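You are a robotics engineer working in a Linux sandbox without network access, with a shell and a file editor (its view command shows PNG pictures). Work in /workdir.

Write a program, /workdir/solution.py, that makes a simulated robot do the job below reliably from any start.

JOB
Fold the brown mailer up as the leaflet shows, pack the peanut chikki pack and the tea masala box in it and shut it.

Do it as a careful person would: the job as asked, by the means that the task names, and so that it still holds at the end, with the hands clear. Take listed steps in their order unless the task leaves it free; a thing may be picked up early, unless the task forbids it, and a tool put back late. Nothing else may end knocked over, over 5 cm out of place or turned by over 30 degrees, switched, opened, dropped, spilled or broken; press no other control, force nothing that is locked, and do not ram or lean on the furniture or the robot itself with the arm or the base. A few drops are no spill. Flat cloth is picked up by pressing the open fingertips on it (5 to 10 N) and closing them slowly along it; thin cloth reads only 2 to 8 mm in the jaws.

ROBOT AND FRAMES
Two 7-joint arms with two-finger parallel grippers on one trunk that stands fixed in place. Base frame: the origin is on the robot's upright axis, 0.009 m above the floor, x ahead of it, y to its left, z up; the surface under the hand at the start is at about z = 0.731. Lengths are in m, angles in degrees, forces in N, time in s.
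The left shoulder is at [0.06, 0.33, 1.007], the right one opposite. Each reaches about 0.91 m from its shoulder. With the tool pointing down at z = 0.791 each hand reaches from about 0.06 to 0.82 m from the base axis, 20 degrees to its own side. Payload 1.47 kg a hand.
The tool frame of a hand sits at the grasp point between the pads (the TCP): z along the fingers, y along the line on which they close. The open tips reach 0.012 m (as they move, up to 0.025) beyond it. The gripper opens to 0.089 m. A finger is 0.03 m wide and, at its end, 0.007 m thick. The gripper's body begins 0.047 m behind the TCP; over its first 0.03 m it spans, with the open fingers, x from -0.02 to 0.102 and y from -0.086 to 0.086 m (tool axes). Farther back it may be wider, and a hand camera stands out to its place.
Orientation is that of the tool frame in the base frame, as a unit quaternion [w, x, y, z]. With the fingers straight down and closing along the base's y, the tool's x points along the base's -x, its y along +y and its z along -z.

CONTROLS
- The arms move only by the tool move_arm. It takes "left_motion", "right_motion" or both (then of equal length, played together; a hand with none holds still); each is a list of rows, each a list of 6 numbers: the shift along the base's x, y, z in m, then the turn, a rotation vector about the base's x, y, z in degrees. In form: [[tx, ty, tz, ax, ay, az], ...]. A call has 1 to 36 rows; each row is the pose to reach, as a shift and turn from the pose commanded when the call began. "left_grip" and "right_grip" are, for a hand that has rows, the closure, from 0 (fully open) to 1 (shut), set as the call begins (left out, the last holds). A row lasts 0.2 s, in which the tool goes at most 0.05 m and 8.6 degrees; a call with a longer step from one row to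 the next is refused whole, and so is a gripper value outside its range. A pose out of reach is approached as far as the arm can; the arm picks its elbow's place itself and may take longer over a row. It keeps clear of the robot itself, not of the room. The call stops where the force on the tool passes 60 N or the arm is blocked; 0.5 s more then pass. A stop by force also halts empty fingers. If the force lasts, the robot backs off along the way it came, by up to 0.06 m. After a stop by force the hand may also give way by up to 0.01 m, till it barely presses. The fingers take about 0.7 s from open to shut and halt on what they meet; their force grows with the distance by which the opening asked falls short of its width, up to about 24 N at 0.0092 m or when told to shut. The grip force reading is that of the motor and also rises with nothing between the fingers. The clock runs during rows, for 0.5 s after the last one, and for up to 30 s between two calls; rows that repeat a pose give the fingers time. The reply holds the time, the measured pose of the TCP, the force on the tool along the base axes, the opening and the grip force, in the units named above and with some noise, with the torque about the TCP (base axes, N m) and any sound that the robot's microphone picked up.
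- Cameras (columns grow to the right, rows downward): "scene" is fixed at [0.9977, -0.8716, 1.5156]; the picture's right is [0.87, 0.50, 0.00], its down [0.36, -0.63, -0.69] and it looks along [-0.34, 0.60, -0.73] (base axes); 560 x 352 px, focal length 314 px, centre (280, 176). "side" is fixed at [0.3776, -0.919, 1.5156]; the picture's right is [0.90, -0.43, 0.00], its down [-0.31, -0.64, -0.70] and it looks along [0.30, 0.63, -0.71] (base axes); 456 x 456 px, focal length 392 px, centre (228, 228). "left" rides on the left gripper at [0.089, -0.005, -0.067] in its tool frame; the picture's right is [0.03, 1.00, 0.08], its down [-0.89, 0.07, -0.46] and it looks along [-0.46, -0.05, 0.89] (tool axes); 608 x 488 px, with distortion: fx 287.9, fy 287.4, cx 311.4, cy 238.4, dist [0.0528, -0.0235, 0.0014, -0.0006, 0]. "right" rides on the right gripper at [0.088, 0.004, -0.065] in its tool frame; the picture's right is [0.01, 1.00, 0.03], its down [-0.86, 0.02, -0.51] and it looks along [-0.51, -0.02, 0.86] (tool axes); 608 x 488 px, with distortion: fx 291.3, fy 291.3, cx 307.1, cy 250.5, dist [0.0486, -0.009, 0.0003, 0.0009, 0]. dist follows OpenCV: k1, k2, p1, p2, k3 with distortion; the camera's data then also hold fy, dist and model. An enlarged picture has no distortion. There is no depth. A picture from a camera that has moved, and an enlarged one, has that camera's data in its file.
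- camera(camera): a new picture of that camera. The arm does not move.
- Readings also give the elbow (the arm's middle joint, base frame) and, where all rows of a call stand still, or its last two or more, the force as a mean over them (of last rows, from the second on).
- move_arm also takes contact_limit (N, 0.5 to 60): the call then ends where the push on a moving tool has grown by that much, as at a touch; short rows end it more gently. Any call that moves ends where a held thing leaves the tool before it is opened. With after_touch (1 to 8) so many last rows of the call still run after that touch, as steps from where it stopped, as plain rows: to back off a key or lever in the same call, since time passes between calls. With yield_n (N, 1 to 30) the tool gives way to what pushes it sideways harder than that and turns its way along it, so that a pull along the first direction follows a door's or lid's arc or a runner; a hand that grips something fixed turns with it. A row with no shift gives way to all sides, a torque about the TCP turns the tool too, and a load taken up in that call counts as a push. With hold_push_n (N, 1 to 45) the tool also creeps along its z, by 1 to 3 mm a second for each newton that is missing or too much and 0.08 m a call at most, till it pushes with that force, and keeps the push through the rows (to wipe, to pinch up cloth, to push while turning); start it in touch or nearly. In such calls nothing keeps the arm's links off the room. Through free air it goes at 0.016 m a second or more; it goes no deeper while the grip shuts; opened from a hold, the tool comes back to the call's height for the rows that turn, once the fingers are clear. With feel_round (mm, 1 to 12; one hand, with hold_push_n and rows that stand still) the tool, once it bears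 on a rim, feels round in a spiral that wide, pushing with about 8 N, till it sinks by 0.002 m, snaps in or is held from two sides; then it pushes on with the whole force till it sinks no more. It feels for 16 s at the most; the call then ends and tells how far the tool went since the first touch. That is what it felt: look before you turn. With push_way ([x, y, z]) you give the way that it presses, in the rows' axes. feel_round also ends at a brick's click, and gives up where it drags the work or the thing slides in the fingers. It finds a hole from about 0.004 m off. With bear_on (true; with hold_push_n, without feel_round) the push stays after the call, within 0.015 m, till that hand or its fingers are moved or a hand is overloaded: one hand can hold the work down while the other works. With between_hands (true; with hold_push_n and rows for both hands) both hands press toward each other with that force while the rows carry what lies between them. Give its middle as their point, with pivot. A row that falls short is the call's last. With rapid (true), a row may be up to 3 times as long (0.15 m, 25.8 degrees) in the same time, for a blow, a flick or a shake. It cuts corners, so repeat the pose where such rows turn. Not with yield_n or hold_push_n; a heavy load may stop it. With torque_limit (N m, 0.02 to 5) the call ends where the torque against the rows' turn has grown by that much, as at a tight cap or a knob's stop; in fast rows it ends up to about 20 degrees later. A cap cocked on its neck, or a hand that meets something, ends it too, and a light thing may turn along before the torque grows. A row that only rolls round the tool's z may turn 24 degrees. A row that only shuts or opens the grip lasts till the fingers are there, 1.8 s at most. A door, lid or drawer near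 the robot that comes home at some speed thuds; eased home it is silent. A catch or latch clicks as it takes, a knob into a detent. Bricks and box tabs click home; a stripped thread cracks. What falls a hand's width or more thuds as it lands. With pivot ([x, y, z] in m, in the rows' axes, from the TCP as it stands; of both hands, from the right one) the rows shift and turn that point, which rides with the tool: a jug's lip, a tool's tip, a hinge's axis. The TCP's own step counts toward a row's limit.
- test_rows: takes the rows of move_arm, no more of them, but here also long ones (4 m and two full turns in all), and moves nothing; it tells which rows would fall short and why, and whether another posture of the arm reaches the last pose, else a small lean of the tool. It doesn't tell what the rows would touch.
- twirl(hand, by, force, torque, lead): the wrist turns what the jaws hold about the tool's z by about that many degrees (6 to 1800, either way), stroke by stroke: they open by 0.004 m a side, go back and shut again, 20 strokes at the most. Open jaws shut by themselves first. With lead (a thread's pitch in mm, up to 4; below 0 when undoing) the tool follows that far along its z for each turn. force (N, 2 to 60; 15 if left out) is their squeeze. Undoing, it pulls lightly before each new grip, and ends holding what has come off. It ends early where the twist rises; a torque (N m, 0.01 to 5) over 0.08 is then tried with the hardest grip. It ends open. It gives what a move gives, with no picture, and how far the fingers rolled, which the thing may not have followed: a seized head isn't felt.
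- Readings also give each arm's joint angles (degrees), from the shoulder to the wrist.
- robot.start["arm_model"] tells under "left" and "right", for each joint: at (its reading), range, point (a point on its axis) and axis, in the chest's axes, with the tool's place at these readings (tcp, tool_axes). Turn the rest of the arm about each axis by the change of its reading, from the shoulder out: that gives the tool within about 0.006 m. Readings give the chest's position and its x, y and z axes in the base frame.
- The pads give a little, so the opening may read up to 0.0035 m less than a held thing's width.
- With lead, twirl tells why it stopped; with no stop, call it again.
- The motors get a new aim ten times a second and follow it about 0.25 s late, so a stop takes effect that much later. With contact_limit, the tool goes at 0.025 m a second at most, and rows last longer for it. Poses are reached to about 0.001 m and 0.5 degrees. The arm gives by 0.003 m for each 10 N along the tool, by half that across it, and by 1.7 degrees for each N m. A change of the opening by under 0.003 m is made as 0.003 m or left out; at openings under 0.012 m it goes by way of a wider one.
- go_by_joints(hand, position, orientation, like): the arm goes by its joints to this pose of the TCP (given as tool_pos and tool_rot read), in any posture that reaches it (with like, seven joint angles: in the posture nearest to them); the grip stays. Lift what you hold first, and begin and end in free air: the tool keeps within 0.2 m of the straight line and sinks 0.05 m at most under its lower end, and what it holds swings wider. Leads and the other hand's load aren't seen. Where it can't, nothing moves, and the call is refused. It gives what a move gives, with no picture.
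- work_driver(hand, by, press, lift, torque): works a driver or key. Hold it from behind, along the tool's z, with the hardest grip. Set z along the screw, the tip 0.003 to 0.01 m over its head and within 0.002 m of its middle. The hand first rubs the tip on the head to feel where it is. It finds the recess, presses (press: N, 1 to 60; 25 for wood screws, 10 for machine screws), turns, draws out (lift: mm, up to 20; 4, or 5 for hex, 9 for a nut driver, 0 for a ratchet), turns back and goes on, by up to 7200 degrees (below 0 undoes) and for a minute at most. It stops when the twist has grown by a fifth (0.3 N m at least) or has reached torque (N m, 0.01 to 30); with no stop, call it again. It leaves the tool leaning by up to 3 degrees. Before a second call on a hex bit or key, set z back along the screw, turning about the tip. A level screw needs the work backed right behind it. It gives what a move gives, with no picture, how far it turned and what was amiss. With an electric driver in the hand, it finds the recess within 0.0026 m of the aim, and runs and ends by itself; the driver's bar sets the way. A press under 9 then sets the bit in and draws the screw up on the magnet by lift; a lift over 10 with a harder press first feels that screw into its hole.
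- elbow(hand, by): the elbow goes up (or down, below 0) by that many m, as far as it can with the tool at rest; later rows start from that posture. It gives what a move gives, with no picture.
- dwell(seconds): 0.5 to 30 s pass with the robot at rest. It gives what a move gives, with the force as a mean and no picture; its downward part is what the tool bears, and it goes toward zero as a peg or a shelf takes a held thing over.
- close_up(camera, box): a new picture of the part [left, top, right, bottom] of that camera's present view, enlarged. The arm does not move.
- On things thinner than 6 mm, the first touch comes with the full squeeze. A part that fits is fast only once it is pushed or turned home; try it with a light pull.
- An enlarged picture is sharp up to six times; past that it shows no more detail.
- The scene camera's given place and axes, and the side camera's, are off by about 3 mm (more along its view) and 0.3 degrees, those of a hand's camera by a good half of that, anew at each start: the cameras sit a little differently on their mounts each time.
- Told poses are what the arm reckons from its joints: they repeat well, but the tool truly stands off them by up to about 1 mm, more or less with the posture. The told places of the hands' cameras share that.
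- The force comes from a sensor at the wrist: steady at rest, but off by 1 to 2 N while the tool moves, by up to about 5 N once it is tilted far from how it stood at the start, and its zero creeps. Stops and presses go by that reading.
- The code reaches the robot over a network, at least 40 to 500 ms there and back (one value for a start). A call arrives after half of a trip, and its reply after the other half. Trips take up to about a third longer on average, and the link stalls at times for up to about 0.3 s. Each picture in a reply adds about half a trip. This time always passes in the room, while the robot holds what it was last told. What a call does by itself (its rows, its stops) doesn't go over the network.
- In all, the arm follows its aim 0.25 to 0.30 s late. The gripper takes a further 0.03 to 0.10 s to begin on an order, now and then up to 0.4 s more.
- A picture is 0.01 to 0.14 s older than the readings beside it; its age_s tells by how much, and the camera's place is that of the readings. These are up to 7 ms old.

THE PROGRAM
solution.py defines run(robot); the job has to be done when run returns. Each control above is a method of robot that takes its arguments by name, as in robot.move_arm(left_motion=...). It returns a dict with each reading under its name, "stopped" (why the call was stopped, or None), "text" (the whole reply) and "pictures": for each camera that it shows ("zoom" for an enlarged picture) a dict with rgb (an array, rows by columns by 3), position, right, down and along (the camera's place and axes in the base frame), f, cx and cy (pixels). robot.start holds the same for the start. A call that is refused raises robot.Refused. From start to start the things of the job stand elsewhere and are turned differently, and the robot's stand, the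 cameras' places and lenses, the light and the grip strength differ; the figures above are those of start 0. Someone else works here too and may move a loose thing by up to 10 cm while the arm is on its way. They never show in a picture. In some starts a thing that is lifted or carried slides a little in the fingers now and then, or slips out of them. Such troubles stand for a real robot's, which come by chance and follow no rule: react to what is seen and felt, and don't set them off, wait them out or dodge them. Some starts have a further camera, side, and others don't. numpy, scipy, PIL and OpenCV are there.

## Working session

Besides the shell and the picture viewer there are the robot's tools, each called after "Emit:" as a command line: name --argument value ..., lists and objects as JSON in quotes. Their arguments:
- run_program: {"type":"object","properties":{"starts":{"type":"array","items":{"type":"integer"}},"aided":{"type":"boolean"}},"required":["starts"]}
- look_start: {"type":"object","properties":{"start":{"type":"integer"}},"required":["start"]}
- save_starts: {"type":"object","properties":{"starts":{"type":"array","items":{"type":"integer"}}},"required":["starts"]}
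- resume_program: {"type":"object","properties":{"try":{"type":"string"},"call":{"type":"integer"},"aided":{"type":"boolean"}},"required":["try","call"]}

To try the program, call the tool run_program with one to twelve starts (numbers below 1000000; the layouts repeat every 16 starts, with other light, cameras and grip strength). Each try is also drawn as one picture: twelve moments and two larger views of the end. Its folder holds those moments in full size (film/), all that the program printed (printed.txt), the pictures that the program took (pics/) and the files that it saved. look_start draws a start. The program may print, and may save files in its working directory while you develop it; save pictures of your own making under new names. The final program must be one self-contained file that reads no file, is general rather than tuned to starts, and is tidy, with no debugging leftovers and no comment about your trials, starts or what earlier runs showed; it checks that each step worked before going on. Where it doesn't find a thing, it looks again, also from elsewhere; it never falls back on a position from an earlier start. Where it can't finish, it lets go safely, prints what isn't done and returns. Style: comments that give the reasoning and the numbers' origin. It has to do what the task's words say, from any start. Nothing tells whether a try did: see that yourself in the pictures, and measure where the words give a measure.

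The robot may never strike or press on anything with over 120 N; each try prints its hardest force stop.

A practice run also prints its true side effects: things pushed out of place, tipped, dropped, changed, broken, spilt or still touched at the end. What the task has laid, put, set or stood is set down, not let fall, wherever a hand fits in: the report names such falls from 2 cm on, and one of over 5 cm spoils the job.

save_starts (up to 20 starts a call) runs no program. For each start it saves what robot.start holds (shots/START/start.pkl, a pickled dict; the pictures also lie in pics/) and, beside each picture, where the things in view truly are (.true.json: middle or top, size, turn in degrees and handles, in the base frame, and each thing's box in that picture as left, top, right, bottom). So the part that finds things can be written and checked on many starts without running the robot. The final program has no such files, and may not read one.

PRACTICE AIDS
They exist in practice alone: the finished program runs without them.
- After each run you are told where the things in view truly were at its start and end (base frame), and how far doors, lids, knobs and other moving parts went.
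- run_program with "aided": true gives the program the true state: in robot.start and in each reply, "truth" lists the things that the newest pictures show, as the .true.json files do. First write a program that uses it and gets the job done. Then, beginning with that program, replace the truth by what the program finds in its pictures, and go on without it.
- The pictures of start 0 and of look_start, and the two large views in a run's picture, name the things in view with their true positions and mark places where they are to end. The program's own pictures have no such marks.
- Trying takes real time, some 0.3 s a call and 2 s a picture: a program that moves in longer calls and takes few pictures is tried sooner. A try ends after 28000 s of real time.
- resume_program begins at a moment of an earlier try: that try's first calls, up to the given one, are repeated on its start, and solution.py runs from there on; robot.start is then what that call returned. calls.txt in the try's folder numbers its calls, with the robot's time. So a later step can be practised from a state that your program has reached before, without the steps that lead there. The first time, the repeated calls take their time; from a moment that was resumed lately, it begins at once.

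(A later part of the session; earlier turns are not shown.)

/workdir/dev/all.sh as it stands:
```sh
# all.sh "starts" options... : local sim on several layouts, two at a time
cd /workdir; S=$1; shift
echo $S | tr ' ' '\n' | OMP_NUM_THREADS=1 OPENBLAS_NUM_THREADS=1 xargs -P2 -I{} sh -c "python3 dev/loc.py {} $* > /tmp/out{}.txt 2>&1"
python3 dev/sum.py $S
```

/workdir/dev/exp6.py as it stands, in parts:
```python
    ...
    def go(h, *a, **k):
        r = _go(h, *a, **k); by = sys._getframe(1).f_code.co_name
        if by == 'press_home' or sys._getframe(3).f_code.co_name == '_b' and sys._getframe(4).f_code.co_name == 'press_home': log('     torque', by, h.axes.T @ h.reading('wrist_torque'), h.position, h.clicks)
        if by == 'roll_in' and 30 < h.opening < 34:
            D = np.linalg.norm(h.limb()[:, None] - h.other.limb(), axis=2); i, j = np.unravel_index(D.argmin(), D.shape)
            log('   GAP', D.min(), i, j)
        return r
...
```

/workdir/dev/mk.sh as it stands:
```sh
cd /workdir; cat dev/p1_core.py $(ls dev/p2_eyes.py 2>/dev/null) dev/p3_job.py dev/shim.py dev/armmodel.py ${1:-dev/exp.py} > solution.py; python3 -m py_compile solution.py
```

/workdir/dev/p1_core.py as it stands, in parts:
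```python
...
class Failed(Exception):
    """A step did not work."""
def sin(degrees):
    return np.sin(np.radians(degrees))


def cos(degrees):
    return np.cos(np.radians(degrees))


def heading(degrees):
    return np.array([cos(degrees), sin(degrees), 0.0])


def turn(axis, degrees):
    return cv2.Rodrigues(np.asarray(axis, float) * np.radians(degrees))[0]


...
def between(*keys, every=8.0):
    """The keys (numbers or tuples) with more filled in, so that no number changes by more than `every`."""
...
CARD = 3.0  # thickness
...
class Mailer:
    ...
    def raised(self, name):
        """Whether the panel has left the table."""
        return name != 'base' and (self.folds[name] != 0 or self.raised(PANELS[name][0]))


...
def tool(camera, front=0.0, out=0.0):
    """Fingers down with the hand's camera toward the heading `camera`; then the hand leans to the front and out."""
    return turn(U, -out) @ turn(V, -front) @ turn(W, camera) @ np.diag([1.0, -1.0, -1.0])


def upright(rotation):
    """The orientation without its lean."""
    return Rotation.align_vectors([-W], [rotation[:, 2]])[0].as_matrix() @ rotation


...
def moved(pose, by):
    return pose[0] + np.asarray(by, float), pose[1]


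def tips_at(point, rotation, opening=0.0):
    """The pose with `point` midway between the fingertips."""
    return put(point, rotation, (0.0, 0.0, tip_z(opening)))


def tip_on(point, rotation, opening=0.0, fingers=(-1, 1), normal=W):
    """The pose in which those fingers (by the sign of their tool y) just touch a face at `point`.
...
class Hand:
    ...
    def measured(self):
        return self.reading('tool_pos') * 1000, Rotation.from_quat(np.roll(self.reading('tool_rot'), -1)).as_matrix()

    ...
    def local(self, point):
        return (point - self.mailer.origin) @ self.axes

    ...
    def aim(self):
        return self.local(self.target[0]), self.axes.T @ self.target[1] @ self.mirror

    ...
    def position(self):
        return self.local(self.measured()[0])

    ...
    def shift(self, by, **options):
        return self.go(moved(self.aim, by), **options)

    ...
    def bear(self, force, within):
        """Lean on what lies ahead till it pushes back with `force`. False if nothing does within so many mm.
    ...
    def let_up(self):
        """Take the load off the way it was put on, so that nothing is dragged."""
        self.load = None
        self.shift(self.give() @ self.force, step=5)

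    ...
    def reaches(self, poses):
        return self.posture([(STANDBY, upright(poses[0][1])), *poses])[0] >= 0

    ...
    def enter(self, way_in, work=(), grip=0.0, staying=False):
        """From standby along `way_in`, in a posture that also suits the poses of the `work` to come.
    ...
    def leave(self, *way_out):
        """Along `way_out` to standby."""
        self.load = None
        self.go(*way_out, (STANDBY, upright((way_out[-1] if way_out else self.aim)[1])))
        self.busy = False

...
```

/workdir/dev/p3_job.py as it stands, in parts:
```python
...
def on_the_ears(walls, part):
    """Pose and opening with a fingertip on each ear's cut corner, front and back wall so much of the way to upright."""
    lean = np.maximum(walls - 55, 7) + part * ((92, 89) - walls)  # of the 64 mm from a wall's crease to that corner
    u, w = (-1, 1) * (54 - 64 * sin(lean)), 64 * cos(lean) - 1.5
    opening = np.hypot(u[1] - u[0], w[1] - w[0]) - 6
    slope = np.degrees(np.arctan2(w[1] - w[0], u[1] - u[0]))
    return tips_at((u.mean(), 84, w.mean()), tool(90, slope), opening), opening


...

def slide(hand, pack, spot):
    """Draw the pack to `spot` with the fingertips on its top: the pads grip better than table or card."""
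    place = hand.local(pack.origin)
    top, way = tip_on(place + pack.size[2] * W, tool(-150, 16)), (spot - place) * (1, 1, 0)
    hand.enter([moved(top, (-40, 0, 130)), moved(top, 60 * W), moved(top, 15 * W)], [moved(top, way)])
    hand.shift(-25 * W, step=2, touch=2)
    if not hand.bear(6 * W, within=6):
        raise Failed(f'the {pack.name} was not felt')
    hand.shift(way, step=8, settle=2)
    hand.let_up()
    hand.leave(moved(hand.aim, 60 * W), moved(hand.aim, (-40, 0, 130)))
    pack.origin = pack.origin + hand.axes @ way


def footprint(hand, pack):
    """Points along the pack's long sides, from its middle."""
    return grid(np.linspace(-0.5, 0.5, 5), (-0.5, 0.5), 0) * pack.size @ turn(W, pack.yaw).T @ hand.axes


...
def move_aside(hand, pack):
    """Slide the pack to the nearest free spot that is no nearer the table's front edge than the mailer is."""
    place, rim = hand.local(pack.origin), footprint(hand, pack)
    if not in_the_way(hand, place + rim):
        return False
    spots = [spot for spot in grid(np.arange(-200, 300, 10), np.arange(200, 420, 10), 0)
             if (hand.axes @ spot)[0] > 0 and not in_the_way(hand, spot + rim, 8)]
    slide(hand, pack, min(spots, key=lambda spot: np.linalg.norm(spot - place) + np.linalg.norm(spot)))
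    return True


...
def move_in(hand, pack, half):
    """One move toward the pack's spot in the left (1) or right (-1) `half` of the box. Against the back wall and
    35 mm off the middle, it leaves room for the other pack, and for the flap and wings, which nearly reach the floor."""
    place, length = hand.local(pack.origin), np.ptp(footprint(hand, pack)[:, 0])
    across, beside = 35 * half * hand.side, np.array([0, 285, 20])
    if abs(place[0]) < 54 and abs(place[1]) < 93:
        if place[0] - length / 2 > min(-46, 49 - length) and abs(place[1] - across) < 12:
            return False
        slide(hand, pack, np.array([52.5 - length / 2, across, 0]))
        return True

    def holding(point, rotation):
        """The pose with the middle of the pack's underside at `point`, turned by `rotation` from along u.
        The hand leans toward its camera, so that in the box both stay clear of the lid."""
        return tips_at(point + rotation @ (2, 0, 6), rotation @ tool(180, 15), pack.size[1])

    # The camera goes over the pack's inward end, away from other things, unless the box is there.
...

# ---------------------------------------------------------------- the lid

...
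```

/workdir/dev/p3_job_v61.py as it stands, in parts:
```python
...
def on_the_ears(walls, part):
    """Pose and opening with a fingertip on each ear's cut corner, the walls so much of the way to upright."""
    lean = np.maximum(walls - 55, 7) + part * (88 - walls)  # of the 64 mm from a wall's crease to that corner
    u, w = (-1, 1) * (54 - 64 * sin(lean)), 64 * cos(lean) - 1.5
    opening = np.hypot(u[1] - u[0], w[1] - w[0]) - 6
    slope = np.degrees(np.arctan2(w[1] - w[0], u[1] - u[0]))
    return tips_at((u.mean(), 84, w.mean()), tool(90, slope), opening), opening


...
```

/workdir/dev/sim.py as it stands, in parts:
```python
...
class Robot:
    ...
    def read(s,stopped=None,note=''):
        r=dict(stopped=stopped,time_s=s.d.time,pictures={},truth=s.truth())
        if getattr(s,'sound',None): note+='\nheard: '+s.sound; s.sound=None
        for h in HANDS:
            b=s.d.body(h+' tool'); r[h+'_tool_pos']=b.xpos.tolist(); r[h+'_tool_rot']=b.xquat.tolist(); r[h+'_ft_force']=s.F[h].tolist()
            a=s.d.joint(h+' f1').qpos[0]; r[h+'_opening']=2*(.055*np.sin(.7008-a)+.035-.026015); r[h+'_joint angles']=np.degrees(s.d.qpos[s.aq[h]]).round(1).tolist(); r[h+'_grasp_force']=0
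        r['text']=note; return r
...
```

```bash
cd /workdir; python3 - <<'E'
p='dev/p3_job.py'; s=open(p).read()
s=s.replace('''    """Pose and opening with a fingertip on each ear's cut corner, front and back wall so much of the way to upright."""
    lean = np.maximum(walls - 55, 7) + part * ((92, 89) - walls)  # of the 64 mm from a wall's crease to that corner
''','''    """Pose and opening with a fingertip on each ear's cut corner, the walls so much of the way to upright."""
    lean = np.maximum(walls - 55, 7) + part * ((90.5, 88) - walls)  # of the 64 mm from a wall's crease to that corner
''')
a=s.index('def slide(hand'); b=s.index('def footprint')
s=s[:a]+'''def holding(pack, point, rotation, lean=15):
    """The pose with the middle of the pack's underside at `point`, turned by `rotation` from along u.
    The hand leans toward its camera, so that in the box both stay clear of the lid."""
    return tips_at(point + rotation @ (lean / 7.5, 0, 6), rotation @ tool(180, lean), pack.size[1])


def camera_end(hand, pack):
    """The heading of the pack's end that the camera goes over: the inward one, away from other things,
    unless the box stands there."""
    end = (hand.side * pack.yaw + 160) % 180 - 160 - hand.side * hand.mailer.yaw
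    u, v, _ = hand.local(pack.origin) + 115 * heading(end)
    return end + 180 if hand.mailer.raised('lid') and -80 < u < 90 and v < 150 and end < -35 else end


def hemmed_in(hand, pack):
    """Whether the box leaves no room for the open jaws."""
    return hand.mailer.raised('lid') and hand.local(pack.origin)[1] < 195


def pick_up(hand, pack, grasp, way):
    hand.enter([moved(grasp, w * W) for w in (150, pack.size[2] + 15, 0)], way, grip=pack.size[1] + 30)
    hand.go(grasp, grip=pack.size[1] - 5, settle=3)
    hand.carrying = hand.opening > pack.size[1] - 4.3
    if not hand.carrying:
        raise Failed('nothing was between the fingers')


def release(hand, pack):
    hand.carrying = False
    pack.origin = np.r_[hand.measured()[0][:2], pack.origin[2]]
    hand.go(hand.aim, grip=hand.opening + 7, settle=2)
    hand.leave(moved(hand.aim, -90 * hand.aim[1][:, 2]), moved(hand.aim, (-60, 30, 150)))


def slide(hand, pack, way):
    """Draw the pack along with the fingertips on its top, where it cannot be taken by its sides."""
    top = tip_on(hand.local(pack.origin) + pack.size[2] * W, tool(-150, 16))
    hand.enter([moved(top, (-40, 0, 130)), moved(top, 60 * W), moved(top, 15 * W)], [moved(top, way)])
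    hand.shift(-25 * W, step=2, touch=2)
    if not hand.bear(6 * W, within=6):
        raise Failed(f'the {pack.name} was not felt')
    hand.shift(way, step=8, settle=2)
    hand.let_up()
    hand.leave(moved(hand.aim, 60 * W), moved(hand.aim, (-40, 0, 130)))
    pack.origin = pack.origin + hand.axes @ way


def bring(hand, pack, spot):
    """Shift the pack to `spot`, just clear of the table. The hand leans toward the robot, to reach farther."""
    place, end = hand.local(pack.origin), camera_end(hand, pack)
    way = (spot - place) * (1, 1, 0)
    if hemmed_in(hand, pack):
        slide(hand, pack, way)
        return
    grasp = holding(pack, place + 2 * W, turn(W, end + 180), -15 * cos(end + hand.side * hand.mailer.yaw))
    pick_up(hand, pack, grasp, [moved(grasp, way)])
    hand.go(moved(grasp, 5 * W), moved(grasp, way + 5 * W), step=15)
    hand.shift(-5 * W, touch=4)
    release(hand, pack)


'''+s[b:]
s=s.replace('''    """Slide the pack to the nearest free spot that''','''    """Bring the pack to the nearest free spot that''')
s=s.replace("    slide(hand, pack, min(spots,","    bring(hand, pack, min(spots,")
a=s.index("        slide(hand, pack, np.array([52.5"); b=s.index('# ---------------------------------------------------------------- the lid')
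s=s[:a]+'''        bring(hand, pack, np.array([52.5 - length / 2, across, 0]))
        return True

    end, u = camera_end(hand, pack), 52 - pack.size[0] / 2
    grasp = holding(pack, place, turn(W, end + 180))
    if hemmed_in(hand, pack) or not hand.reaches([moved(grasp, 35 * W), grasp]):
        bring(hand, pack, beside)
        return True

    tilt = turn(U, 9 * np.sign(across))  # lifts the far knuckle over the side wall
    low = [moved(grasp, (0, v, 20)) for v in (0, max(beside[1] - place[1], 0))]
    low += [holding(pack, beside, turn(W, angle)) for angle in between(end + 180, 0)]
    over = [holding(pack, point, tilt)
            for point in ((u - 25, 170, 25), (u - 25, 150, 85), (u - 12, across, 85), (u, across, 76))]
    down = holding(pack, (u + 1, across, CARD + pack.size[1] / 2 * sin(9) + 0.5), tilt)
    pick_up(hand, pack, grasp, [*low, *over, down])
    hand.go(*low, *over)
    hand.go(moved(down, 12 * W), moved(down, 2 * U), touch=4)
    if hand.position[2] > down[0][2] + 14:  # caught on the rim: lay it on the table and take it anew
        hand.go(*over[::-1], low[-1])
        hand.shift(-22 * W, touch=4)
    release(hand, pack)
    return True


'''+s[b:]
open(p,'w').write(s)
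E
sh dev/mk.sh; cat dev/sum.py; timeout 560 sh dev/all.sh "0 1 2 3 4 5 6 7 8 9 10 11 12 13 14 15" until=60 q=1 2>&1 | cut -c1-200 | head -90
```

```text
"sum.py starts... : problems in the local runs"
import sys,re
for s in sys.argv[1:]:
    out=[]; last=''
    for l in open('/tmp/out%s.txt'%s):
        if "TRUTH" in l or "SEEN" in l: last=re.sub(r' [lr](be|fe|ow|iw)=\S+','',l.strip()[6:]); continue
        if not l.startswith('#'):
            if re.search('Error|Failed|^!',l): out.append(l.strip()[:90])
            continue
        w=l.split(); name=w[0]+' '+(w[2] if w[1]=='swing_to' else w[1]).replace('<run','')
        p=re.findall(r'poor reach -?\d+|out of reach row \d+ by \d+|stopped [^t]\w+',l)
        p=[x for x in p if not (x.startswith('poor') and int(x.split()[-1])>=6) and not (x.startswith('out') and 'leave' in name and int(x.split()[-1])<40)]
        p+=[m[0] for m in re.findall(r'([LR]\.(wrist|fore|upper|body|cam|stalk|xbox|knuckle)-[a-z0-9 -]*:(\d+))',l) if int(m[2])>=3 and not re.search(r'body-[lr](wt|fe)',m[0])]
        if p: out.append(name+' '+','.join(p))
    print(s,last); [print('     ',o) for o in out[:6]]
0 30  | [580. -34. 731.] 3.0
1 44  | [594. -35. 741.] -21.0
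2 45  | [557. 119. 750.] -4.0
3 43  | [597.  19. 745.] 17.0
4 31  | [603. -73. 731.] -20.0
5 44  | [614. -14. 750.] -25.0
6 44  | [588.  18. 732.] 3.0
7 43  | [594. -65. 745.] -34.0
8 31  | [594. -42. 735.] 13.0
9 45  | [563. -44. 747.] -7.0
10 62 bw=63 llw=24 | [582.8   7.2 741. ] 0.3
11 45  | [581.  -9. 737.] -16.0
      #3 look out of reach row 9 by 3
12 32  | [593. -21. 736.] 10.0
13 55 bw=63 llw=25 | [585.6 -56.8 737. ] 3.4
14 44  | [576.   8. 742.] 1.0
      #60 enter<pressing poor reach 5
15 31  | [595.  48. 749.] -42.0
```

```bash
cd /workdir; python3 - <<'E'
p='dev/p3_job.py'; s=open(p).read()
s=s.replace('''    return end + 180 if hand.mailer.raised('lid') and -80 < u < 90 and v < 150 and end < -35 else end
''','''    over_box = hand.mailer.raised('lid') and -80 < u < 90 + 224 * cos(hand.mailer.folds['back wall']) and v < 150
    return end + 180 if over_box and end < -35 else end
''')
open(p,'w').write(s)
E
sh dev/mk.sh; grep -c "NOTE" /tmp/out{0,1,2,3,4,5,6,7,8,9,10,11,12,13,14,15}.txt | tr '\n' ' '; grep -h "PACK\|NOTE" /tmp/out{5,15,11}.txt; grep "pick_up\|bring\|release" /tmp/loc15/log.txt | cut -c1-200
```

```text
/tmp/out0.txt:0 /tmp/out1.txt:0 /tmp/out2.txt:0 /tmp/out3.txt:0 /tmp/out4.txt:0 /tmp/out5.txt:0 /tmp/out6.txt:0 /tmp/out7.txt:0 /tmp/out8.txt:0 /tmp/out9.txt:0 /tmp/out10.txt:0 /tmp/out11.txt:0 /tmp/out12.txt:0 /tmp/out13.txt:0 /tmp/out14.txt:0 /tmp/out15.txt:0   PACK p #7 [ 147.5 -183.9    0. ] 99 [83. 39. 18.] err [0. 0.] 0.0 [0. 0. 0.]
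  PACK p #20 [ 169.9 -310.     0. ] 99 [83. 39. 18.] err [0. 0.] 0.0 [0. 0. 0.]
  PACK t #23 [-157.6  191.3    0. ] 113 [84. 47. 22.] err [0. 0.] 0.0 [0. 0. 0.]
  PACK t #36 [-40.1 309.9   0. ] 113 [84. 47. 22.] err [0. 0.] 0.0 [0. 0. 0.]
  PACK p #7 [-209.   241.1    0. ] 139 [89. 41. 18.] err [0. 0.] 0.0 [0. 0. 0.]
  PACK t #10 [ 198.9 -191.     0. ] 134 [80. 45. 20.] err [0. 0.] 0.0 [0. 0. 0.]
  PACK t #23 [ 279.9 -310.1    0. ] 134 [80. 45. 20.] err [0. 0.] 0.0 [0. 0. 0.]
  PACK p #8 [ 220.  -193.9    0. ] 71 [97. 45. 19.] err [0. 0.] 0.0 [0. 0. 0.]
  PACK p #21 [ 139.9 -300.     0. ] 71 [97. 45. 19.] err [0. 0.] 0.0 [0. 0. 0.]
  PACK t #24 [-46.9 312.2   0. ] 97 [85. 48. 21.] err [0. 0.] 0.0 [0. 0. 0.]
  PACK t #37 [ -0.1 320.    0. ] 97 [85. 48. 21.] err [0. 0.] 0.0 [0. 0. 0.]
#14  pick_up<bring r [198.8 190.9  31.3] F [ 0.  -0.  -0.1] o45.0  R.pad-tmb:4
#15  bring<move_aside r [279.8 310.   35.9] F [ 0.   0.  -0.6] o45.0  R.pad-tmb:4
#16  bring r [279.8 310.   31.3] F [-0.2  0.2  0.1] o45.0  R.pad-tmb:3
#17  release<bring r [279.9 309.9  31.3] F [0. 0. 0.] o52.0  R.pad-tmb:2
```

Emit:
run_program --starts '[130,143,149,155]'

```text
start 130: the program ran to its end; ended at 1306 s after 605 calls; force stops 0; side effects: none; picture: runs/065_start130/film.png
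truly, at the start (base frame, m): brown mailer middle [0.557, 0.119, 0.751], turned -94.0 degrees; peanut chikki pack middle [0.634, -0.141, 0.759], turned -95.0 degrees; brown mailer inside top [0.561, 0.119, 0.753], turned -94.0 degrees; tea masala box middle [0.699, 0.386, 0.76], turned -72.0 degrees; brown mailer right front ear middle [0.464, 0.012, 0.751], turned to -0.0 degrees (shut 90.0, open 0.0); brown mailer right wall top middle [0.545, -0.04, 0.751], turned to 0.0 degrees (shut 90.0, open 0.0); brown mailer right inner wall middle [0.542, -0.074, 0.751], turned to 0.0 degrees (shut 90.0, open 0.0); brown mailer right outer wall middle [0.547, -0.005, 0.751], turned to -0.0 degrees (shut 90.0, open 0.0); brown mailer front wall middle [0.472, 0.126, 0.751], turned to -0.0 degrees (shut 90.0, open 0.0); brown mailer right back ear middle [0.632, 0.0, 0.751], turned to 0.0 degrees (shut 90.0, open 0.0); brown mailer back wall middle [0.642, 0.113, 0.751], turned to -0.0 degrees (shut 90.0, open 0.0); brown mailer right lid wing middle [0.718, 0.002, 0.751], turned to 0.0 degrees (shut 90.0, open 0.0); brown mailer left front ear middle [0.481, 0.239, 0.751], turned to -0.0 degrees (shut 90.0, open 0.0); brown mailer lid middle [0.726, 0.107, 0.751], turned to -0.0 degrees (shut 90.0, open 0.0); brown mailer left outer wall middle [0.566, 0.244, 0.751], turned to -0.0 degrees (shut 90.0, open 0.0); brown mailer left back ear middle [0.649, 0.226, 0.751], turned to 0.0 degrees (shut 90.0, open 0.0)
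truly, at the end (base frame, m): brown mailer middle [0.559, 0.092, 0.751], turned -99.0 degrees; peanut chikki pack middle [0.572, 0.125, 0.762], turned -9.0 degrees; brown mailer inside top [0.563, 0.092, 0.753], turned -99.0 degrees; tea masala box middle [0.565, 0.058, 0.763], turned 170.0 degrees; brown mailer right wall top middle [0.545, 0.003, 0.814], turned to 90.2 degrees (shut 90.0, open 0.0); brown mailer left wall top middle [0.573, 0.181, 0.814], turned to 90.0 degrees (shut 90.0, open 0.0); brown mailer right front ear middle [0.515, 0.008, 0.782], turned to 89.5 degrees (shut 90.0, open 0.0); brown mailer right outer wall middle [0.544, 0.0, 0.783], turned to 89.6 degrees (shut 90.0, open 0.0); brown mailer right lid wing middle [0.547, 0.012, 0.79], turned to 91.4 degrees (shut 90.0, open 0.0); brown mailer right inner wall middle [0.545, 0.007, 0.783], turned to 89.2 degrees (shut 90.0, open 0.0); brown mailer left lid wing middle [0.573, 0.173, 0.79], turned to 90.6 degrees (shut 90.0, open 0.0); brown mailer left front ear middle [0.543, 0.186, 0.782], turned to 89.5 degrees (shut 90.0, open 0.0); brown mailer right back ear middle [0.574, -0.001, 0.781], turned to 89.5 degrees (shut 90.0, open 0.0); brown mailer left outer wall middle [0.574, 0.185, 0.783], turned to 89.6 degrees (shut 90.0, open 0.0); brown mailer lid middle [0.56, 0.092, 0.813], turned to 90.6 degrees (shut 90.0, open 0.0); brown mailer left inner wall middle [0.573, 0.178, 0.783], turned to 89.4 degrees (shut 90.0, open 0.0)
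truly, parts that move: brown mailer right front ear turns from 90 (shut) to 0 (open) degrees: -0 at the start, -0 to 162.9 on the way, 89.5 at the end; brown mailer right wall top turns from 90 (shut) to 0 (open) degrees: 0 at the start, 0 to 98.8 on the way, 90.2 at the end; brown mailer right inner wall turns from 90 (shut) to 0 (open) degrees: 0 at the start, 0 to 107.1 on the way, 89.2 at the end; brown mailer right outer wall turns from 90 (shut) to 0 (open) degrees: -0 at the start, -0 to 102 on the way, 89.6 at the end; brown mailer front wall turns from 90 (shut) to 0 (open) degrees: -0 at the start, -0 to 129.2 on the way, 89.3 at the end; brown mailer right back ear turns from 90 (shut) to 0 (open) degrees: 0 at the start, 0 to 159.1 on the way, 89.5 at the end; brown mailer back wall turns from 90 (shut) to 0 (open) degrees: -0 at the start, -0 to 131.1 on the way, 90.8 at the end; brown mailer right lid wing turns from 90 (shut) to 0 (open) degrees: 0 at the start, -14.3 to 157.3 on the way, 91.4 at the end
Trying the front wall again: the edge of the front wall was not felt.

start 143: the program ran to its end; ended at 1216 s after 536 calls; force stops 0; side effects: none; picture: runs/065_start143/film.png
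truly, at the start (base frame, m): brown mailer middle [0.595, 0.048, 0.75], turned -132.0 degrees; peanut chikki pack middle [0.601, 0.367, 0.758], turned -83.0 degrees; brown mailer inside top [0.598, 0.045, 0.752], turned -132.0 degrees; tea masala box middle [0.615, -0.227, 0.759], turned -88.0 degrees; brown mailer right front ear middle [0.457, 0.02, 0.75], turned to -0.0 degrees (shut 90.0, open 0.0); brown mailer front wall middle [0.532, 0.105, 0.75], turned to 0.0 degrees (shut 90.0, open 0.0); brown mailer right outer wall middle [0.511, -0.045, 0.75], turned to -0.0 degrees (shut 90.0, open 0.0); brown mailer left front ear middle [0.609, 0.189, 0.75], turned to -0.0 degrees (shut 90.0, open 0.0); brown mailer right wall top middle [0.488, -0.07, 0.75], turned to -0.0 degrees (shut 90.0, open 0.0); brown mailer right inner wall middle [0.465, -0.096, 0.75], turned to 0.0 degrees (shut 90.0, open 0.0)
truly, at the end (base frame, m): brown mailer middle [0.591, 0.03, 0.75], turned -110.0 degrees; peanut chikki pack middle [0.587, -0.004, 0.761], turned 159.0 degrees; brown mailer inside top [0.595, 0.028, 0.752], turned -110.0 degrees; tea masala box middle [0.614, 0.057, 0.762], turned -19.0 degrees; brown mailer right wall top middle [0.56, -0.055, 0.813], turned to 90.2 degrees (shut 90.0, open 0.0); brown mailer right front ear middle [0.531, -0.044, 0.781], turned to 89.5 degrees (shut 90.0, open 0.0); brown mailer left wall top middle [0.623, 0.114, 0.813], turned to 90.6 degrees (shut 90.0, open 0.0); brown mailer right outer wall middle [0.559, -0.058, 0.782], turned to 89.6 degrees (shut 90.0, open 0.0); brown mailer right lid wing middle [0.564, -0.047, 0.789], turned to 91.8 degrees (shut 90.0, open 0.0); brown mailer right inner wall middle [0.561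, -0.051, 0.782], turned to 89.2 degrees (shut 90.0, open 0.0); brown mailer right back ear middle [0.588, -0.065, 0.78], turned to 89.5 degrees (shut 90.0, open 0.0); brown mailer left front ear middle [0.594, 0.125, 0.781], turned to 89.5 degrees (shut 90.0, open 0.0); brown mailer left lid wing middle [0.621, 0.107, 0.789], turned to 89.9 degrees (shut 90.0, open 0.0); brown mailer lid middle [0.592, 0.03, 0.812], turned to 90.5 degrees (shut 90.0, open 0.0); brown mailer left outer wall middle [0.624, 0.118, 0.782], turned to 89.6 degrees (shut 90.0, open 0.0); brown mailer left inner wall middle [0.621, 0.111, 0.782], turned to 88.8 degrees (shut 90.0, open 0.0)
truly, parts that move: brown mailer right front ear turns from 90 (shut) to 0 (open) degrees: -0 at the start, -0 to 156.4 on the way, 89.5 at the end; brown mailer front wall turns from 90 (shut) to 0 (open) degrees: 0 at the start, 0 to 129.3 on the way, 89.2 at the end; brown mailer right outer wall turns from 90 (shut) to 0 (open) degrees: -0 at the start, -0 to 90.4 on the way, 89.6 at the end; brown mailer left front ear turns from 90 (shut) to 0 (open) degrees: -0 at the start, -0 to 161.6 on the way, 89.5 at the end; brown mailer right wall top turns from 90 (shut) to 0 (open) degrees: -0 at the start, -0 to 99.2 on the way, 90.2 at the end; brown mailer right inner wall turns from 90 (shut) to 0 (open) degrees: 0 at the start, 0 to 108.6 on the way, 89.2 at the end; brown mailer left outer wall turns from 90 (shut) to 0 (open) degrees: -0 at the start, -0 to 101.3 on the way, 89.6 at the end; brown mailer right back ear turns from 90 (shut) to 0 (open) degrees: 0 at the start, 0 to 156.1 on the way, 89.5 at the end

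start 149: the program ran to its end; ended at 1241 s after 553 calls; force stops 0; side effects: none; picture: runs/065_start149/film.png
truly, at the start (base frame, m): brown mailer middle [0.614, -0.014, 0.751], turned -115.0 degrees; peanut chikki pack middle [0.67, -0.243, 0.759], turned 74.0 degrees; brown mailer inside top [0.618, -0.016, 0.753], turned -115.0 degrees; tea masala box middle [0.552, 0.226, 0.76], turned 88.0 degrees; brown mailer left front ear middle [0.586, 0.125, 0.751], turned to -0.0 degrees (shut 90.0, open 0.0); brown mailer front wall middle [0.537, 0.022, 0.751], turned to 0.0 degrees (shut 90.0, open 0.0); brown mailer right front ear middle [0.49, -0.081, 0.751], turned to -0.0 degrees (shut 90.0, open 0.0); brown mailer right inner wall middle [0.532, -0.19, 0.751], turned to 0.0 degrees (shut 90.0, open 0.0); brown mailer left outer wall middle [0.667, 0.099, 0.751], turned to -0.0 degrees (shut 90.0, open 0.0); brown mailer left wall top middle [0.682, 0.131, 0.751], turned to 0.0 degrees (shut 90.0, open 0.0); brown mailer right wall top middle [0.546, -0.159, 0.751], turned to 0.0 degrees (shut 90.0, open 0.0); brown mailer left inner wall middle [0.697, 0.162, 0.751], turned to 0.0 degrees (shut 90.0, open 0.0); brown mailer right outer wall middle [0.561, -0.127, 0.751], turned to -0.0 degrees (shut 90.0, open 0.0); brown mailer right back ear middle [0.642, -0.153, 0.751], turned to 0.0 degrees (shut 90.0, open 0.0); brown mailer left back ear middle [0.739, 0.053, 0.751], turned to 0.0 degrees (shut 90.0, open 0.0); brown mailer back wall middle [0.692, -0.05, 0.751], turned to -0.0 degrees (shut 90.0, open 0.0)
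truly, at the end (base frame, m): brown mailer middle [0.601, -0.008, 0.751], turned -93.0 degrees; peanut chikki pack middle [0.613, 0.025, 0.762], turned 177.0 degrees; brown mailer inside top [0.605, -0.009, 0.753], turned -93.0 degrees; tea masala box middle [0.609, -0.042, 0.763], turned -4.0 degrees; brown mailer right wall top middle [0.596, -0.098, 0.814], turned to 90.3 degrees (shut 90.0, open 0.0); brown mailer left wall top middle [0.606, 0.082, 0.814], turned to 91.4 degrees (shut 90.0, open 0.0); brown mailer right front ear middle [0.566, -0.097, 0.782], turned to 89.5 degrees (shut 90.0, open 0.0); brown mailer right outer wall middle [0.596, -0.102, 0.783], turned to 89.6 degrees (shut 90.0, open 0.0); brown mailer right lid wing middle [0.597, -0.089, 0.79], turned to 92.1 degrees (shut 90.0, open 0.0); brown mailer right inner wall middle [0.596, -0.095, 0.783], turned to 89.0 degrees (shut 90.0, open 0.0); brown mailer left lid wing middle [0.606, 0.073, 0.79], turned to 91.3 degrees (shut 90.0, open 0.0); brown mailer left front ear middle [0.575, 0.083, 0.782], turned to 89.5 degrees (shut 90.0, open 0.0); brown mailer right back ear middle [0.626, -0.1, 0.781], turned to 89.5 degrees (shut 90.0, open 0.0); brown mailer left outer wall middle [0.606, 0.085, 0.783], turned to 89.6 degrees (shut 90.0, open 0.0); brown mailer lid middle [0.601, -0.008, 0.813], turned to 89.6 degrees (shut 90.0, open 0.0); brown mailer left inner wall middle [0.606, 0.078, 0.783], turned to 87.9 degrees (shut 90.0, open 0.0)
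truly, parts that move: brown mailer left front ear turns from 90 (shut) to 0 (open) degrees: -0 at the start, -0 to 163.3 on the way, 89.5 at the end; brown mailer front wall turns from 90 (shut) to 0 (open) degrees: 0 at the start, 0 to 129.3 on the way, 89.2 at the end; brown mailer right front ear turns from 90 (shut) to 0 (open) degrees: -0 at the start, -0 to 155.8 on the way, 89.5 at the end; brown mailer right inner wall turns from 90 (shut) to 0 (open) degrees: 0 at the start, 0 to 110.2 on the way, 89 at the end; brown mailer left outer wall turns from 90 (shut) to 0 (open) degrees: -0 at the start, -0 to 101.7 on the way, 89.6 at the end; brown mailer left wall top turns from 90 (shut) to 0 (open) degrees: 0 at the start, 0 to 98.5 on the way, 91.4 at the end; brown mailer right wall top turns from 90 (shut) to 0 (open) degrees: 0 at the start, 0 to 99 on the way, 90.3 at the end; brown mailer left inner wall turns from 90 (shut) to 0 (open) degrees: 0 at the start, 0 to 107.3 on the way, 87.9 at the end

start 155: the program ran to its end; ended at 1351 s after 624 calls; force stops 0; side effects: none; picture: runs/065_start155/film.png
truly, at the start (base frame, m): brown mailer middle [0.581, -0.009, 0.739], turned -106.0 degrees; peanut chikki pack middle [0.739, -0.256, 0.747], turned -125.0 degrees; brown mailer inside top [0.585, -0.01, 0.74], turned -106.0 degrees; tea masala box middle [0.622, 0.304, 0.747], turned -99.0 degrees; brown mailer left front ear middle [0.533, 0.124, 0.739], turned to -0.0 degrees (shut 90.0, open 0.0); brown mailer left inner wall middle [0.636, 0.177, 0.739], turned to 0.0 degrees (shut 90.0, open 0.0); brown mailer left wall top middle [0.626, 0.144, 0.739], turned to 0.0 degrees (shut 90.0, open 0.0); brown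 mailer left outer wall middle [0.617, 0.111, 0.739], turned to -0.0 degrees (shut 90.0, open 0.0); brown mailer front wall middle [0.5, 0.015, 0.739], turned to -0.0 degrees (shut 90.0, open 0.0); steel tumbler middle [0.571, 0.508, 0.79], turned 6.0 degrees; brown mailer left back ear middle [0.694, 0.076, 0.739], turned to 0.0 degrees (shut 90.0, open 0.0); brown mailer right front ear middle [0.469, -0.095, 0.739], turned to -0.0 degrees (shut 90.0, open 0.0); cleaner bottle middle [0.724, 0.509, 0.863], turned -8.0 degrees; brown mailer back wall middle [0.664, -0.033, 0.739], turned to -0.0 degrees (shut 90.0, open 0.0)
truly, at the end (base frame, m): brown mailer middle [0.58, 0.002, 0.739], turned -84.0 degrees; peanut chikki pack middle [0.58, 0.037, 0.75], turned 7.0 degrees; brown mailer inside top [0.584, 0.002, 0.74], turned -84.0 degrees; tea masala box middle [0.593, -0.03, 0.75], turned -175.0 degrees; brown mailer left wall top middle [0.57, 0.091, 0.802], turned to 78.4 degrees (shut 90.0, open 0.0); brown mailer right wall top middle [0.59, -0.088, 0.802], turned to 90.5 degrees (shut 90.0, open 0.0); brown mailer left front ear middle [0.54, 0.088, 0.769], turned to 89.5 degrees (shut 90.0, open 0.0); brown mailer left outer wall middle [0.57, 0.094, 0.77], turned to 89.7 degrees (shut 90.0, open 0.0); brown mailer left lid wing middle [0.572, 0.083, 0.778], turned to 90.2 degrees (shut 90.0, open 0.0); brown mailer left inner wall middle [0.571, 0.087, 0.772], turned to 100.8 degrees (shut 90.0, open 0.0); brown mailer right lid wing middle [0.59, -0.08, 0.778], turned to 90.2 degrees (shut 90.0, open 0.0); brown mailer right front ear middle [0.56, -0.091, 0.769], turned to 89.5 degrees (shut 90.0, open 0.0); brown mailer lid middle [0.581, 0.002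, 0.801], turned to 89.4 degrees (shut 90.0, open 0.0); brown mailer right outer wall middle [0.591, -0.091, 0.77], turned to 89.6 degrees (shut 90.0, open 0.0); brown mailer left back ear middle [0.6, 0.094, 0.768], turned to 89.5 degrees (shut 90.0, open 0.0); brown mailer right inner wall middle [0.59, -0.084, 0.771], turned to 88.8 degrees (shut 90.0, open 0.0)
truly, parts that move: brown mailer left front ear turns from 90 (shut) to 0 (open) degrees: -0 at the start, -0 to 162.6 on the way, 89.5 at the end; brown mailer left inner wall turns from 90 (shut) to 0 (open) degrees: 0 at the start, 0 to 119.8 on the way, 100.8 at the end; brown mailer left wall top turns from 90 (shut) to 0 (open) degrees: 0 at the start, 0 to 79.4 on the way, 78.4 at the end; brown mailer left outer wall turns from 90 (shut) to 0 (open) degrees: -0 at the start, -0 to 101.2 on the way, 89.7 at the end; brown mailer front wall turns from 90 (shut) to 0 (open) degrees: -0 at the start, -0 to 127.8 on the way, 89.2 at the end; brown mailer left back ear turns from 90 (shut) to 0 (open) degrees: 0 at the start, 0 to 157.9 on the way, 89.5 at the end; brown mailer right front ear turns from 90 (shut) to 0 (open) degrees: -0 at the start, -0 to 156.3 on the way, 89.5 at the end; brown mailer back wall turns from 90 (shut) to 0 (open) degrees: -0 at the start, -0 to 130.8 on the way, 91.1 at the end
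Trying the front wall again: the front wall slipped off the finger.
```

```bash
cd /workdir; grep -n "holding_ears\|press_home\|roll_in\|click" runs/065_start155/log.txt | cut -c1-170 | cut -d: -f2- ; grep "SEEN" runs/065_start155/log.txt | cut -c1-150 | sed -n '2,7p;12,16p'
```

```text
#370  holding_ears<__enter__ l [ 1.8 83.8 77.3] F [-0.2  0.4  3.7] o86.4  
#371  holding_ears<__enter__ l [ 1.9 83.5 81.1] F [-0.2  0.7  3.7] o71.6  
#372  holding_ears<__enter__ l [ 1.3 83.5 82.1] F [-0.3  0.6  3.6] o59.2  
#373  holding_ears<__enter__ l [ 1.3 83.6 81.8] F [-0.6  0.1  4.3] o49.7  
#374  holding_ears<__enter__ l [ 1.3 83.3 81.1] F [-0.2  0.4  4.7] o36.4  
#375  holding_ears<__enter__ l [ 2.1 83.1 79.8] F [-0.1  0.9  6.9] o26.4  
#381 BEAR holding_ears r [-7.8 90.6 35.8] [0. 0. 3.] F [ 1.5 -1.2  2.7] True o24.1 
#382  pinch<holding_ears r [-8.2 90.2 35.9] F [ 0.8 -0.7  3.5] o3.2  
#384 BEAR holding_ears r [-8.3 90.7 35.5] [ 0.  0. 30.] F [ 0.3  0.  29.9] True o2.9 
#392  roll_in<lock_wall l [ -1.1 104.4  77.2] F [-0.6  0.8  0.9] o50.1  
#393  roll_in<lock_wall l [-0.9 84.5 54.7] F [ 1.   3.2 -1.3] o51.2  
#394  roll_in<lock_wall l [-1.2 81.6 53.6] F [ 1.3  3.5 -1.4] o47.2  
#395  roll_in<lock_wall l [-1.  79.2 51.3] F [ 0.4  3.3 -0.8] o42.8  
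#396  roll_in<lock_wall l [-1.1 78.5 49.5] F [ 0.9  3.3 -0.1] o38.0  
#397  roll_in<lock_wall l [-1.6 78.6 47.1] F [0.6 4.2 1.4] o33.1 ['NOTE gap 91'] 
#398  roll_in<lock_wall l [-1.4 81.4 42.7] F [0.3 3.8 1.6] o27.2 ['NOTE gap 92'] 
#399  roll_in<lock_wall l [-1.1 83.6 42.3] F [0.1 3.2 1.9] o22.7 ['NOTE gap 95'] 
#400  roll_in<lock_wall l [-2.2 90.9 43.5] F [ 0.2  3.  -2. ] o9.2 ['NOTE gap 107'] 
#402 BEAR press_home l [-2.5 91.2 41.6] [ 0.  0. 26.] F [-2.   1.3 24.3] True o9.2 
#403  press_home<roll_in l [-2.1 91.1 39.9] F [ 0.5 -1.4 20.8] o9.2 ['NOTE gap 111'] 
#404 BEAR press_home l [-2.4 91.2 39.6] [ 0.  0. 26.] F [ 0.4 -0.9 26.1] True o9.2 
#405  press_home<roll_in l [-3.1 91.7 38.6] F [ 4.6 -1.8 21.8] o9.2 ['NOTE gap 111'] 
#406 BEAR press_home l [-2.9 91.6 38.6] [ 0.  0. 26.] F [ 3.8 -1.3 23.6] True o9.2 
#407  press_home<roll_in l [-2.8 92.1 38.2] F [ 2.4 -7.5 21.9] o9.2 ['NOTE gap 111'] 
#408 BEAR press_home l [-2.5 92.1 37.5] [ 0.  0. 26.] F [ 1.6  2.1 23.9] True o9.2 
#409  press_home<roll_in l [-2.7 91.7 37.5] F [ 1.2 -1.3 25.4] o9.6 ['NOTE gap 112'] 
#409 BEAR press_home l [-2.7 91.7 37.5] [ 0.  0. 26.] F [ 1.2 -1.3 25.4] True o9.6 
#410  press_home<roll_in l [-3.3 92.  37.1] F [ 4.  -0.4 25.8] o10.0  
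#412  press_home<roll_in l [-0.9 89.8 38. ] F [ 0.2 -0.9  0.7] o16.4 ['NOTE gap 111'] 
#413 BEAR press_home l [-0.2 88.5 36.3] [ 0.  0. 28.] F [ 3.4  1.5 26.8] True o16.4 
#414  let_up l [ 2.5 87.9 38.3] F [-0.2 -0.3 -1.8] o16.4 ['heard: click, click', 'NOTE gap 110'] 
#415  roll_in<lock_wall l [ 2.8 87.2 38.4] F [-0.3  0.  -2. ] o24.4 ['NOTE gap 109'] 
#418  holding_ears<__exit__ r [-5.4 87.9 39.2] F [ 0.1  0.3 -0.3] o24.1  
#469  roll_in<lock_wall r [ -2.  104.6  77.5] F [0.6 1.  0.8] o49.7  
#470  roll_in<lock_wall r [-1.5 84.2 55.8] F [1.  3.2 2.3] o50.4  
#471  roll_in<lock_wall r [-1.8 81.  54.7] F [0.8 2.2 2.3] o46.8  
#472  roll_in<lock_wall r [-2.8 78.2 52.6] F [-0.4  3.7  3. ] o43.2  
#473  roll_in<lock_wall r [-2.8 77.7 49.6] F [-0.3  3.3  4.3] o38.0  
#474  roll_in<lock_wall r [-2.6 78.2 47.2] F [-0.8  4.5  4.9] o33.1  
#475  roll_in<lock_wall r [-2.4 80.7 45.1] F [-0.7  4.1  8.8] o27.9  
#476  roll_in<lock_wall r [-2.5 81.8 44.9] F [-0.1  2.8  8.6] o25.6  
#477  roll_in<lock_wall r [-2.9 90.5 45.7] F [2.5 2.  3.7] o9.2  
#478  bear r [-2.9 90.5 44.4] F [-0.8  0.2 21. ] o9.6 ['heard: click, click'] 
#479 BEAR press_home r [-2.9 90.5 44.2] [ 0.  0. 26.] F [-2.4  0.9 25.8] True o9.6 
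#481  press_home<roll_in r [-3.4 92.  44.7] F [-0.1  0.3  0.2] o15.6  
#483 BEAR press_home r [-4.9 91.9 37. ] [ 0.  0. 28.] F [ 1.3 -0.8 24.5] True o15.6 
#485  roll_in<lock_wall r [-4.6 92.  37.8] F [-2.5  0.6  4.4] o23.7  
  SEEN #36  | [581.7  -9.4 737.2] -16.4  [ 0.1 -1.4 -0.9 -0.2 -0.  -0.2] [-2.2 -2.   1.2 -0.1 -0.2 -0. ]
  SEEN #53  | [581.4  -9.2 737.2] -16.4 
  SEEN #74  | [581.5 -10.  737.2] -16.4 
  SEEN #87  | [580.9  -9.1 737.2] -16.3 
  SEEN #122 bw=62 rbe=2 rlw=28 | [570.8   1.1 737.2] -2.6 
  SEEN #133 bw=62 rbe=2 rlw=28 | [570.3   1.4 737.2] -2.6 
  SEEN #215 bw=70 fw=6 rbe=2 rfe=2 rlw=4 | [572.    3.5 737.2] -0.0 
  SEEN #247 bw=66 fw=74 rbe=2 rlw=5 | [579.3   2.4 737.2] 4.5 
  SEEN #257 bw=66 fw=74 rbe=2 rlw=5 | [578.6   2.5 737.2] 4.6 
  SEEN #269 bw=62 fw=74 rbe=91 rlw=5 | [577.6   2.9 737.2] 4.5 
  SEEN #279 bw=61 fw=74 rbe=91 rlw=5 | [577.6   3.3 737.2] 4.6 
```

```bash
cd /workdir; for s in 130 155; do n=$(grep -n "Trying the front" runs/065_start$s/log.txt | cut -d: -f1); sed -n "$((n-16)),$((n+12))p" runs/065_start$s/log.txt | grep -v "look<\|PACK\|back_out" | cut -c1-200; echo; done
```

```text
#138  crease<flatten_wing l [ 48.8 130.4 138.5] F [ 2.4  2.3 -3.3] o2.9  
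#140  flatten_wing<fold l [ 81.7 133.5 134.6] F [ 1.2  2.2 -2. ] o2.9  
#141  flatten_wing<fold l [ 81.8 132.6 134.8] F [ 0.4 -0.6 -0.4] o49.9  
  SEEN #148 bw=71 lbe=2 llw=3 | [556.5 100.6 749.8] -2.4 
  SEEN #158 bw=71 lbe=2 llw=3 | [556.6 100.4 749.8] -2.4 
#167  prise<raise_front_wall l [-85.8  31.7  22.2] F [ 0.6 -0.1  0.2] o74.8  
#168  prise<raise_front_wall l [-79.4  32.1  20.4] F [-2.7  0.3  0.8] o75.6  
#174 BEAR prise l [-70.4  33.5  23.2] [-12.5   0.    0. ] F [-10.4   0.1  -0.3] False o76.8 
  SEEN #183 bw=69 fw=4 lbe=3 llw=3 | [554.1  99.4 749.8] -4.0 
  NOTE Trying the front wall again: the edge of the front wall was not felt.
  SEEN #202 bw=69 fw=3 lbe=3 lfe=2 llw=3 | [554.1  99.3 749.8] -4.0 
#209  prise<raise_front_wall l [-85.4  32.2  21.6] F [0.1 0.1 0.4] o75.1  
#210  prise<raise_front_wall l [-78.8  32.3  19.6] F [-3.5  0.2  2.2] o76.0  
#216  prise<raise_front_wall l [-42.7  33.7  72.6] F [-6.7 -0.1  4.5] o77.2  

#141  flatten_wing<fold r [ 81.7 132.8 135.4] F [-0.3 -0.2 -0.1] o50.1  
  SEEN #148 bw=72 rbe=2 rlw=4 | [570.7   3.1 737.2] -1.6 
  SEEN #158 bw=72 rbe=2 rlw=4 | [570.    3.3 737.2] -1.6 
#165  prise<raise_front_wall r [-85.9  32.2  21.5] F [-0.1  0.   0.2] o74.7  
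#166  prise<raise_front_wall r [-80.3  32.   19.4] F [-3.8  0.7 -0.2] o75.7  
#171  prise<raise_front_wall r [-39.8  37.4  70. ] F [-0.3  0.1 -0.2] o74.7  
  SEEN #183 bw=70 fw=7 rbe=2 rlw=4 | [571.9   3.8 737.2] -0.0 
  NOTE Trying the front wall again: the front wall slipped off the finger.
#190  pick_up<bring r [ 58.6 342.2  31.1] F [-0.4 -0.3  0.7] o44.9  
#191  bring<move_aside r [ 88.8 321.4  35.8] F [ 0.   0.2 -0.7] o44.9  
#192  bring r [ 88.6 321.8  31.2] F [-0.1 -0.2 -0.5] o44.9  
#193  release<bring r [ 88.7 321.9  31.2] F [-0.1 -0.1  0.1] o52.4  
  SEEN #198 bw=70 fw=6 rbe=2 rlw=4 | [572.    3.8 737.2] -0.0 
```

```bash
cd /workdir; for s in 155 130 143 149; do echo == $s; grep "SEEN" runs/065_start$s/log.txt | sed -n '/ow=/p' | head -3 | cut -c1-150;  grep "holding_ears<__enter" runs/065_start$s/log.txt | tail -1; [ $s != 155 ] && grep "BEAR press_home\|click" runs/065_start$s/log.txt | cut -c1-120; done; grep -h "NOTE gap" runs/065*/log.txt | sed 's/.*NOTE gap//' | sort -n | head -3
```

```text
== 155
  SEEN #366 bw=59 fw=63 lbe=92 lfe=92 liw=13 llw=2 low=56 lwt=32 rbe=92 rfe=90 | [575.3   0.4 737.2] 4.8 
  SEEN #388 bw=85 fw=79 lbe=92 lfe=92 liw=13 low=55 lwt=32 rbe=93 rfe=90 rlw=4 | [575.   -2.  737.2] 4.6 
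  SEEN #423 bw=87 fw=88 lbe=92 lfe=92 liw=88 low=89 lwt=91 rbe=94 rfe=90 rlw=2 | [574.4  -0.1 737.2] 5.3 
#375  holding_ears<__enter__ l [ 2.1 83.1 79.8] F [-0.1  0.9  6.9] o26.4  
== 130
  SEEN #351 bw=60 fw=63 lbe=93 lfe=91 rbe=92 rfe=93 riw=13 rlw=2 row=56 rwt=32 | [557.2  97.1 749.8] -8.2 
  SEEN #375 bw=86 fw=87 lbe=93 lfe=91 llw=3 rbe=92 rfe=93 riw=13 rlw=2 row=56 rwt=31 | [556.4  96.9 749.8] -8.7 
  SEEN #406 bw=87 fw=89 lbe=93 lfe=91 rbe=92 rfe=92 riw=88 row=89 rwt=91 | [557.2  95.6 749.8] -8.8 
#360  holding_ears<__enter__ r [ 0.7 82.6 80.1] F [-0.4  0.5  6.2] o26.8  
#390 BEAR press_home r [-1.7 89.  47. ] [ 0.  0. 26.] F [-4.5  1.7 23.5] True o9.6 
#391 BEAR press_home r [-1.  89.2 46.1] [ 0.  0. 26.] F [-1.3  0.5 23.4] True o9.6 
#392  press_home<roll_in r [-0.7 89.  45.4] F [-0.4  0.9 21.7] o9.6 ['heard: click, click'] 
#396 BEAR press_home r [-2.4 90.8 36.4] [ 0.  0. 28.] F [-0.1 -0.4 25. ] True o16.3 
#458 BEAR press_home l [-2.4 89.6 46.7] [ 0.  0. 26.] F [-1.6  0.5 23.1] True o9.2 
#459  press_home<roll_in l [-1.9 89.7 45.5] F [-1.4 -0.  20.9] o9.6 ['heard: click, click'] 
#463 BEAR press_home l [-4.1 90.2 38. ] [ 0.  0. 28.] F [-0.9 -0.3 24.5] True o15.6 
== 143
  SEEN #282 bw=61 fw=64 lbe=92 lfe=92 liw=21 llw=4 low=56 lwt=28 rbe=92 rfe=92 | [586.3  33.  748.7] -18.6 
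  SEEN #304 bw=86 fw=85 lbe=92 lfe=92 liw=23 llw=2 low=55 lwt=27 rbe=94 rfe=92 rlw=3 | [585.5  31.5 748.7] -18.8 
  SEEN #336 bw=89 fw=96 lbe=92 lfe=92 liw=88 llw=2 low=90 lwt=91 rbe=93 rfe=92 rlw=2 | [587.   31.9 748.7] -18.7 
#291  holding_ears<__enter__ l [ 3.  84.4 81.1] F [-0.5  0.3  7.8] o27.6  
#320 BEAR press_home l [-2.8 89.3 44.1] [ 0.  0. 26.] F [-0.6 -0.7 24.7] True o9.5 
#321 BEAR press_home l [-2.9 89.3 42.4] [ 0.  0. 26.] F [-1.2 -0.6 23.3] True o9.5 
#322  press_home<roll_in l [-2.4 89.2 41. ] F [ 2.  -1.  19.8] o9.5 ['heard: click, click'] 
#326 BEAR press_home l [-3.4 86.9 37.9] [ 0.  0. 28.] F [ 2.3  0.1 25.9] True o16.4 
#389 BEAR press_home r [-1.1 91.9 46.5] [ 0.  0. 26.] F [-0.7  1.1 23.1] True o9.5 
#390  press_home<roll_in r [-0.9 91.7 44.6] F [ 1.3 -0.2 19.1] o9.5 ['heard: click, click'] 
#395 BEAR press_home r [-1.9 93.1 36.5] [ 0.  0. 28.] F [ 0.3 -0.6 26.6] True o15.7 
== 149
  SEEN #301 bw=59 fw=64 lbe=92 lfe=92 liw=18 llw=3 low=56 lwt=29 rbe=91 rfe=92 tf=-2 | [596.8  -7.8 749.5] -2.9 
  SEEN #324 bw=85 fw=84 lbe=92 lfe=92 liw=24 llw=2 low=55 lwt=23 rbe=94 rfe=92 rlw=5 | [597.2 -10.6 749.5] -3.4 
  SEEN #354 bw=87 fw=89 lbe=92 lfe=92 liw=88 llw=2 low=90 lwt=91 rbe=93 rfe=92 | [599.4  -9.7 749.5] -3.7 
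#310  holding_ears<__enter__ l [ 1.1 84.  79.9] F [-0.2  0.7  6.4] o28.1  
#337 BEAR press_home l [-2.5 90.8 46. ] [ 0.  0. 26.] F [-2.4 -0.7 23.9] True o9.3 
#339 BEAR press_home l [-2.5 90.8 44. ] [ 0.  0. 26.] F [-0.8 -0.2 26.2] True o9.6 
#340  press_home<roll_in l [-2.1 90.8 41.9] F [ 0.4  0.2 22.5] o9.6 ['heard: click, click'] 
#344 BEAR press_home l [-4.3 90.3 36.8] [ 0.  0. 28.] F [ 3.2 -2.3 26.5] True o16.5 
#407 BEAR press_home r [-2.3 90.1 46. ] [ 0.  0. 26.] F [-2.1  1.  23.3] True o9.6 
#409 BEAR press_home r [-2.4 90.3 43.5] [ 0.  0. 26.] F [-0.8  0.7 24.4] True o9.6 
#410  press_home<roll_in r [-2.3 90.2 41.6] F [ 2.  -0.6 20.1] o9.6 ['heard: click, click'] 
#414 BEAR press_home r [-3.1 90.2 36.9] [ 0.  0. 28.] F [ 2.  -1.3 25.8] True o15.7 
 91'] 
 92'] 
 95'] 
```

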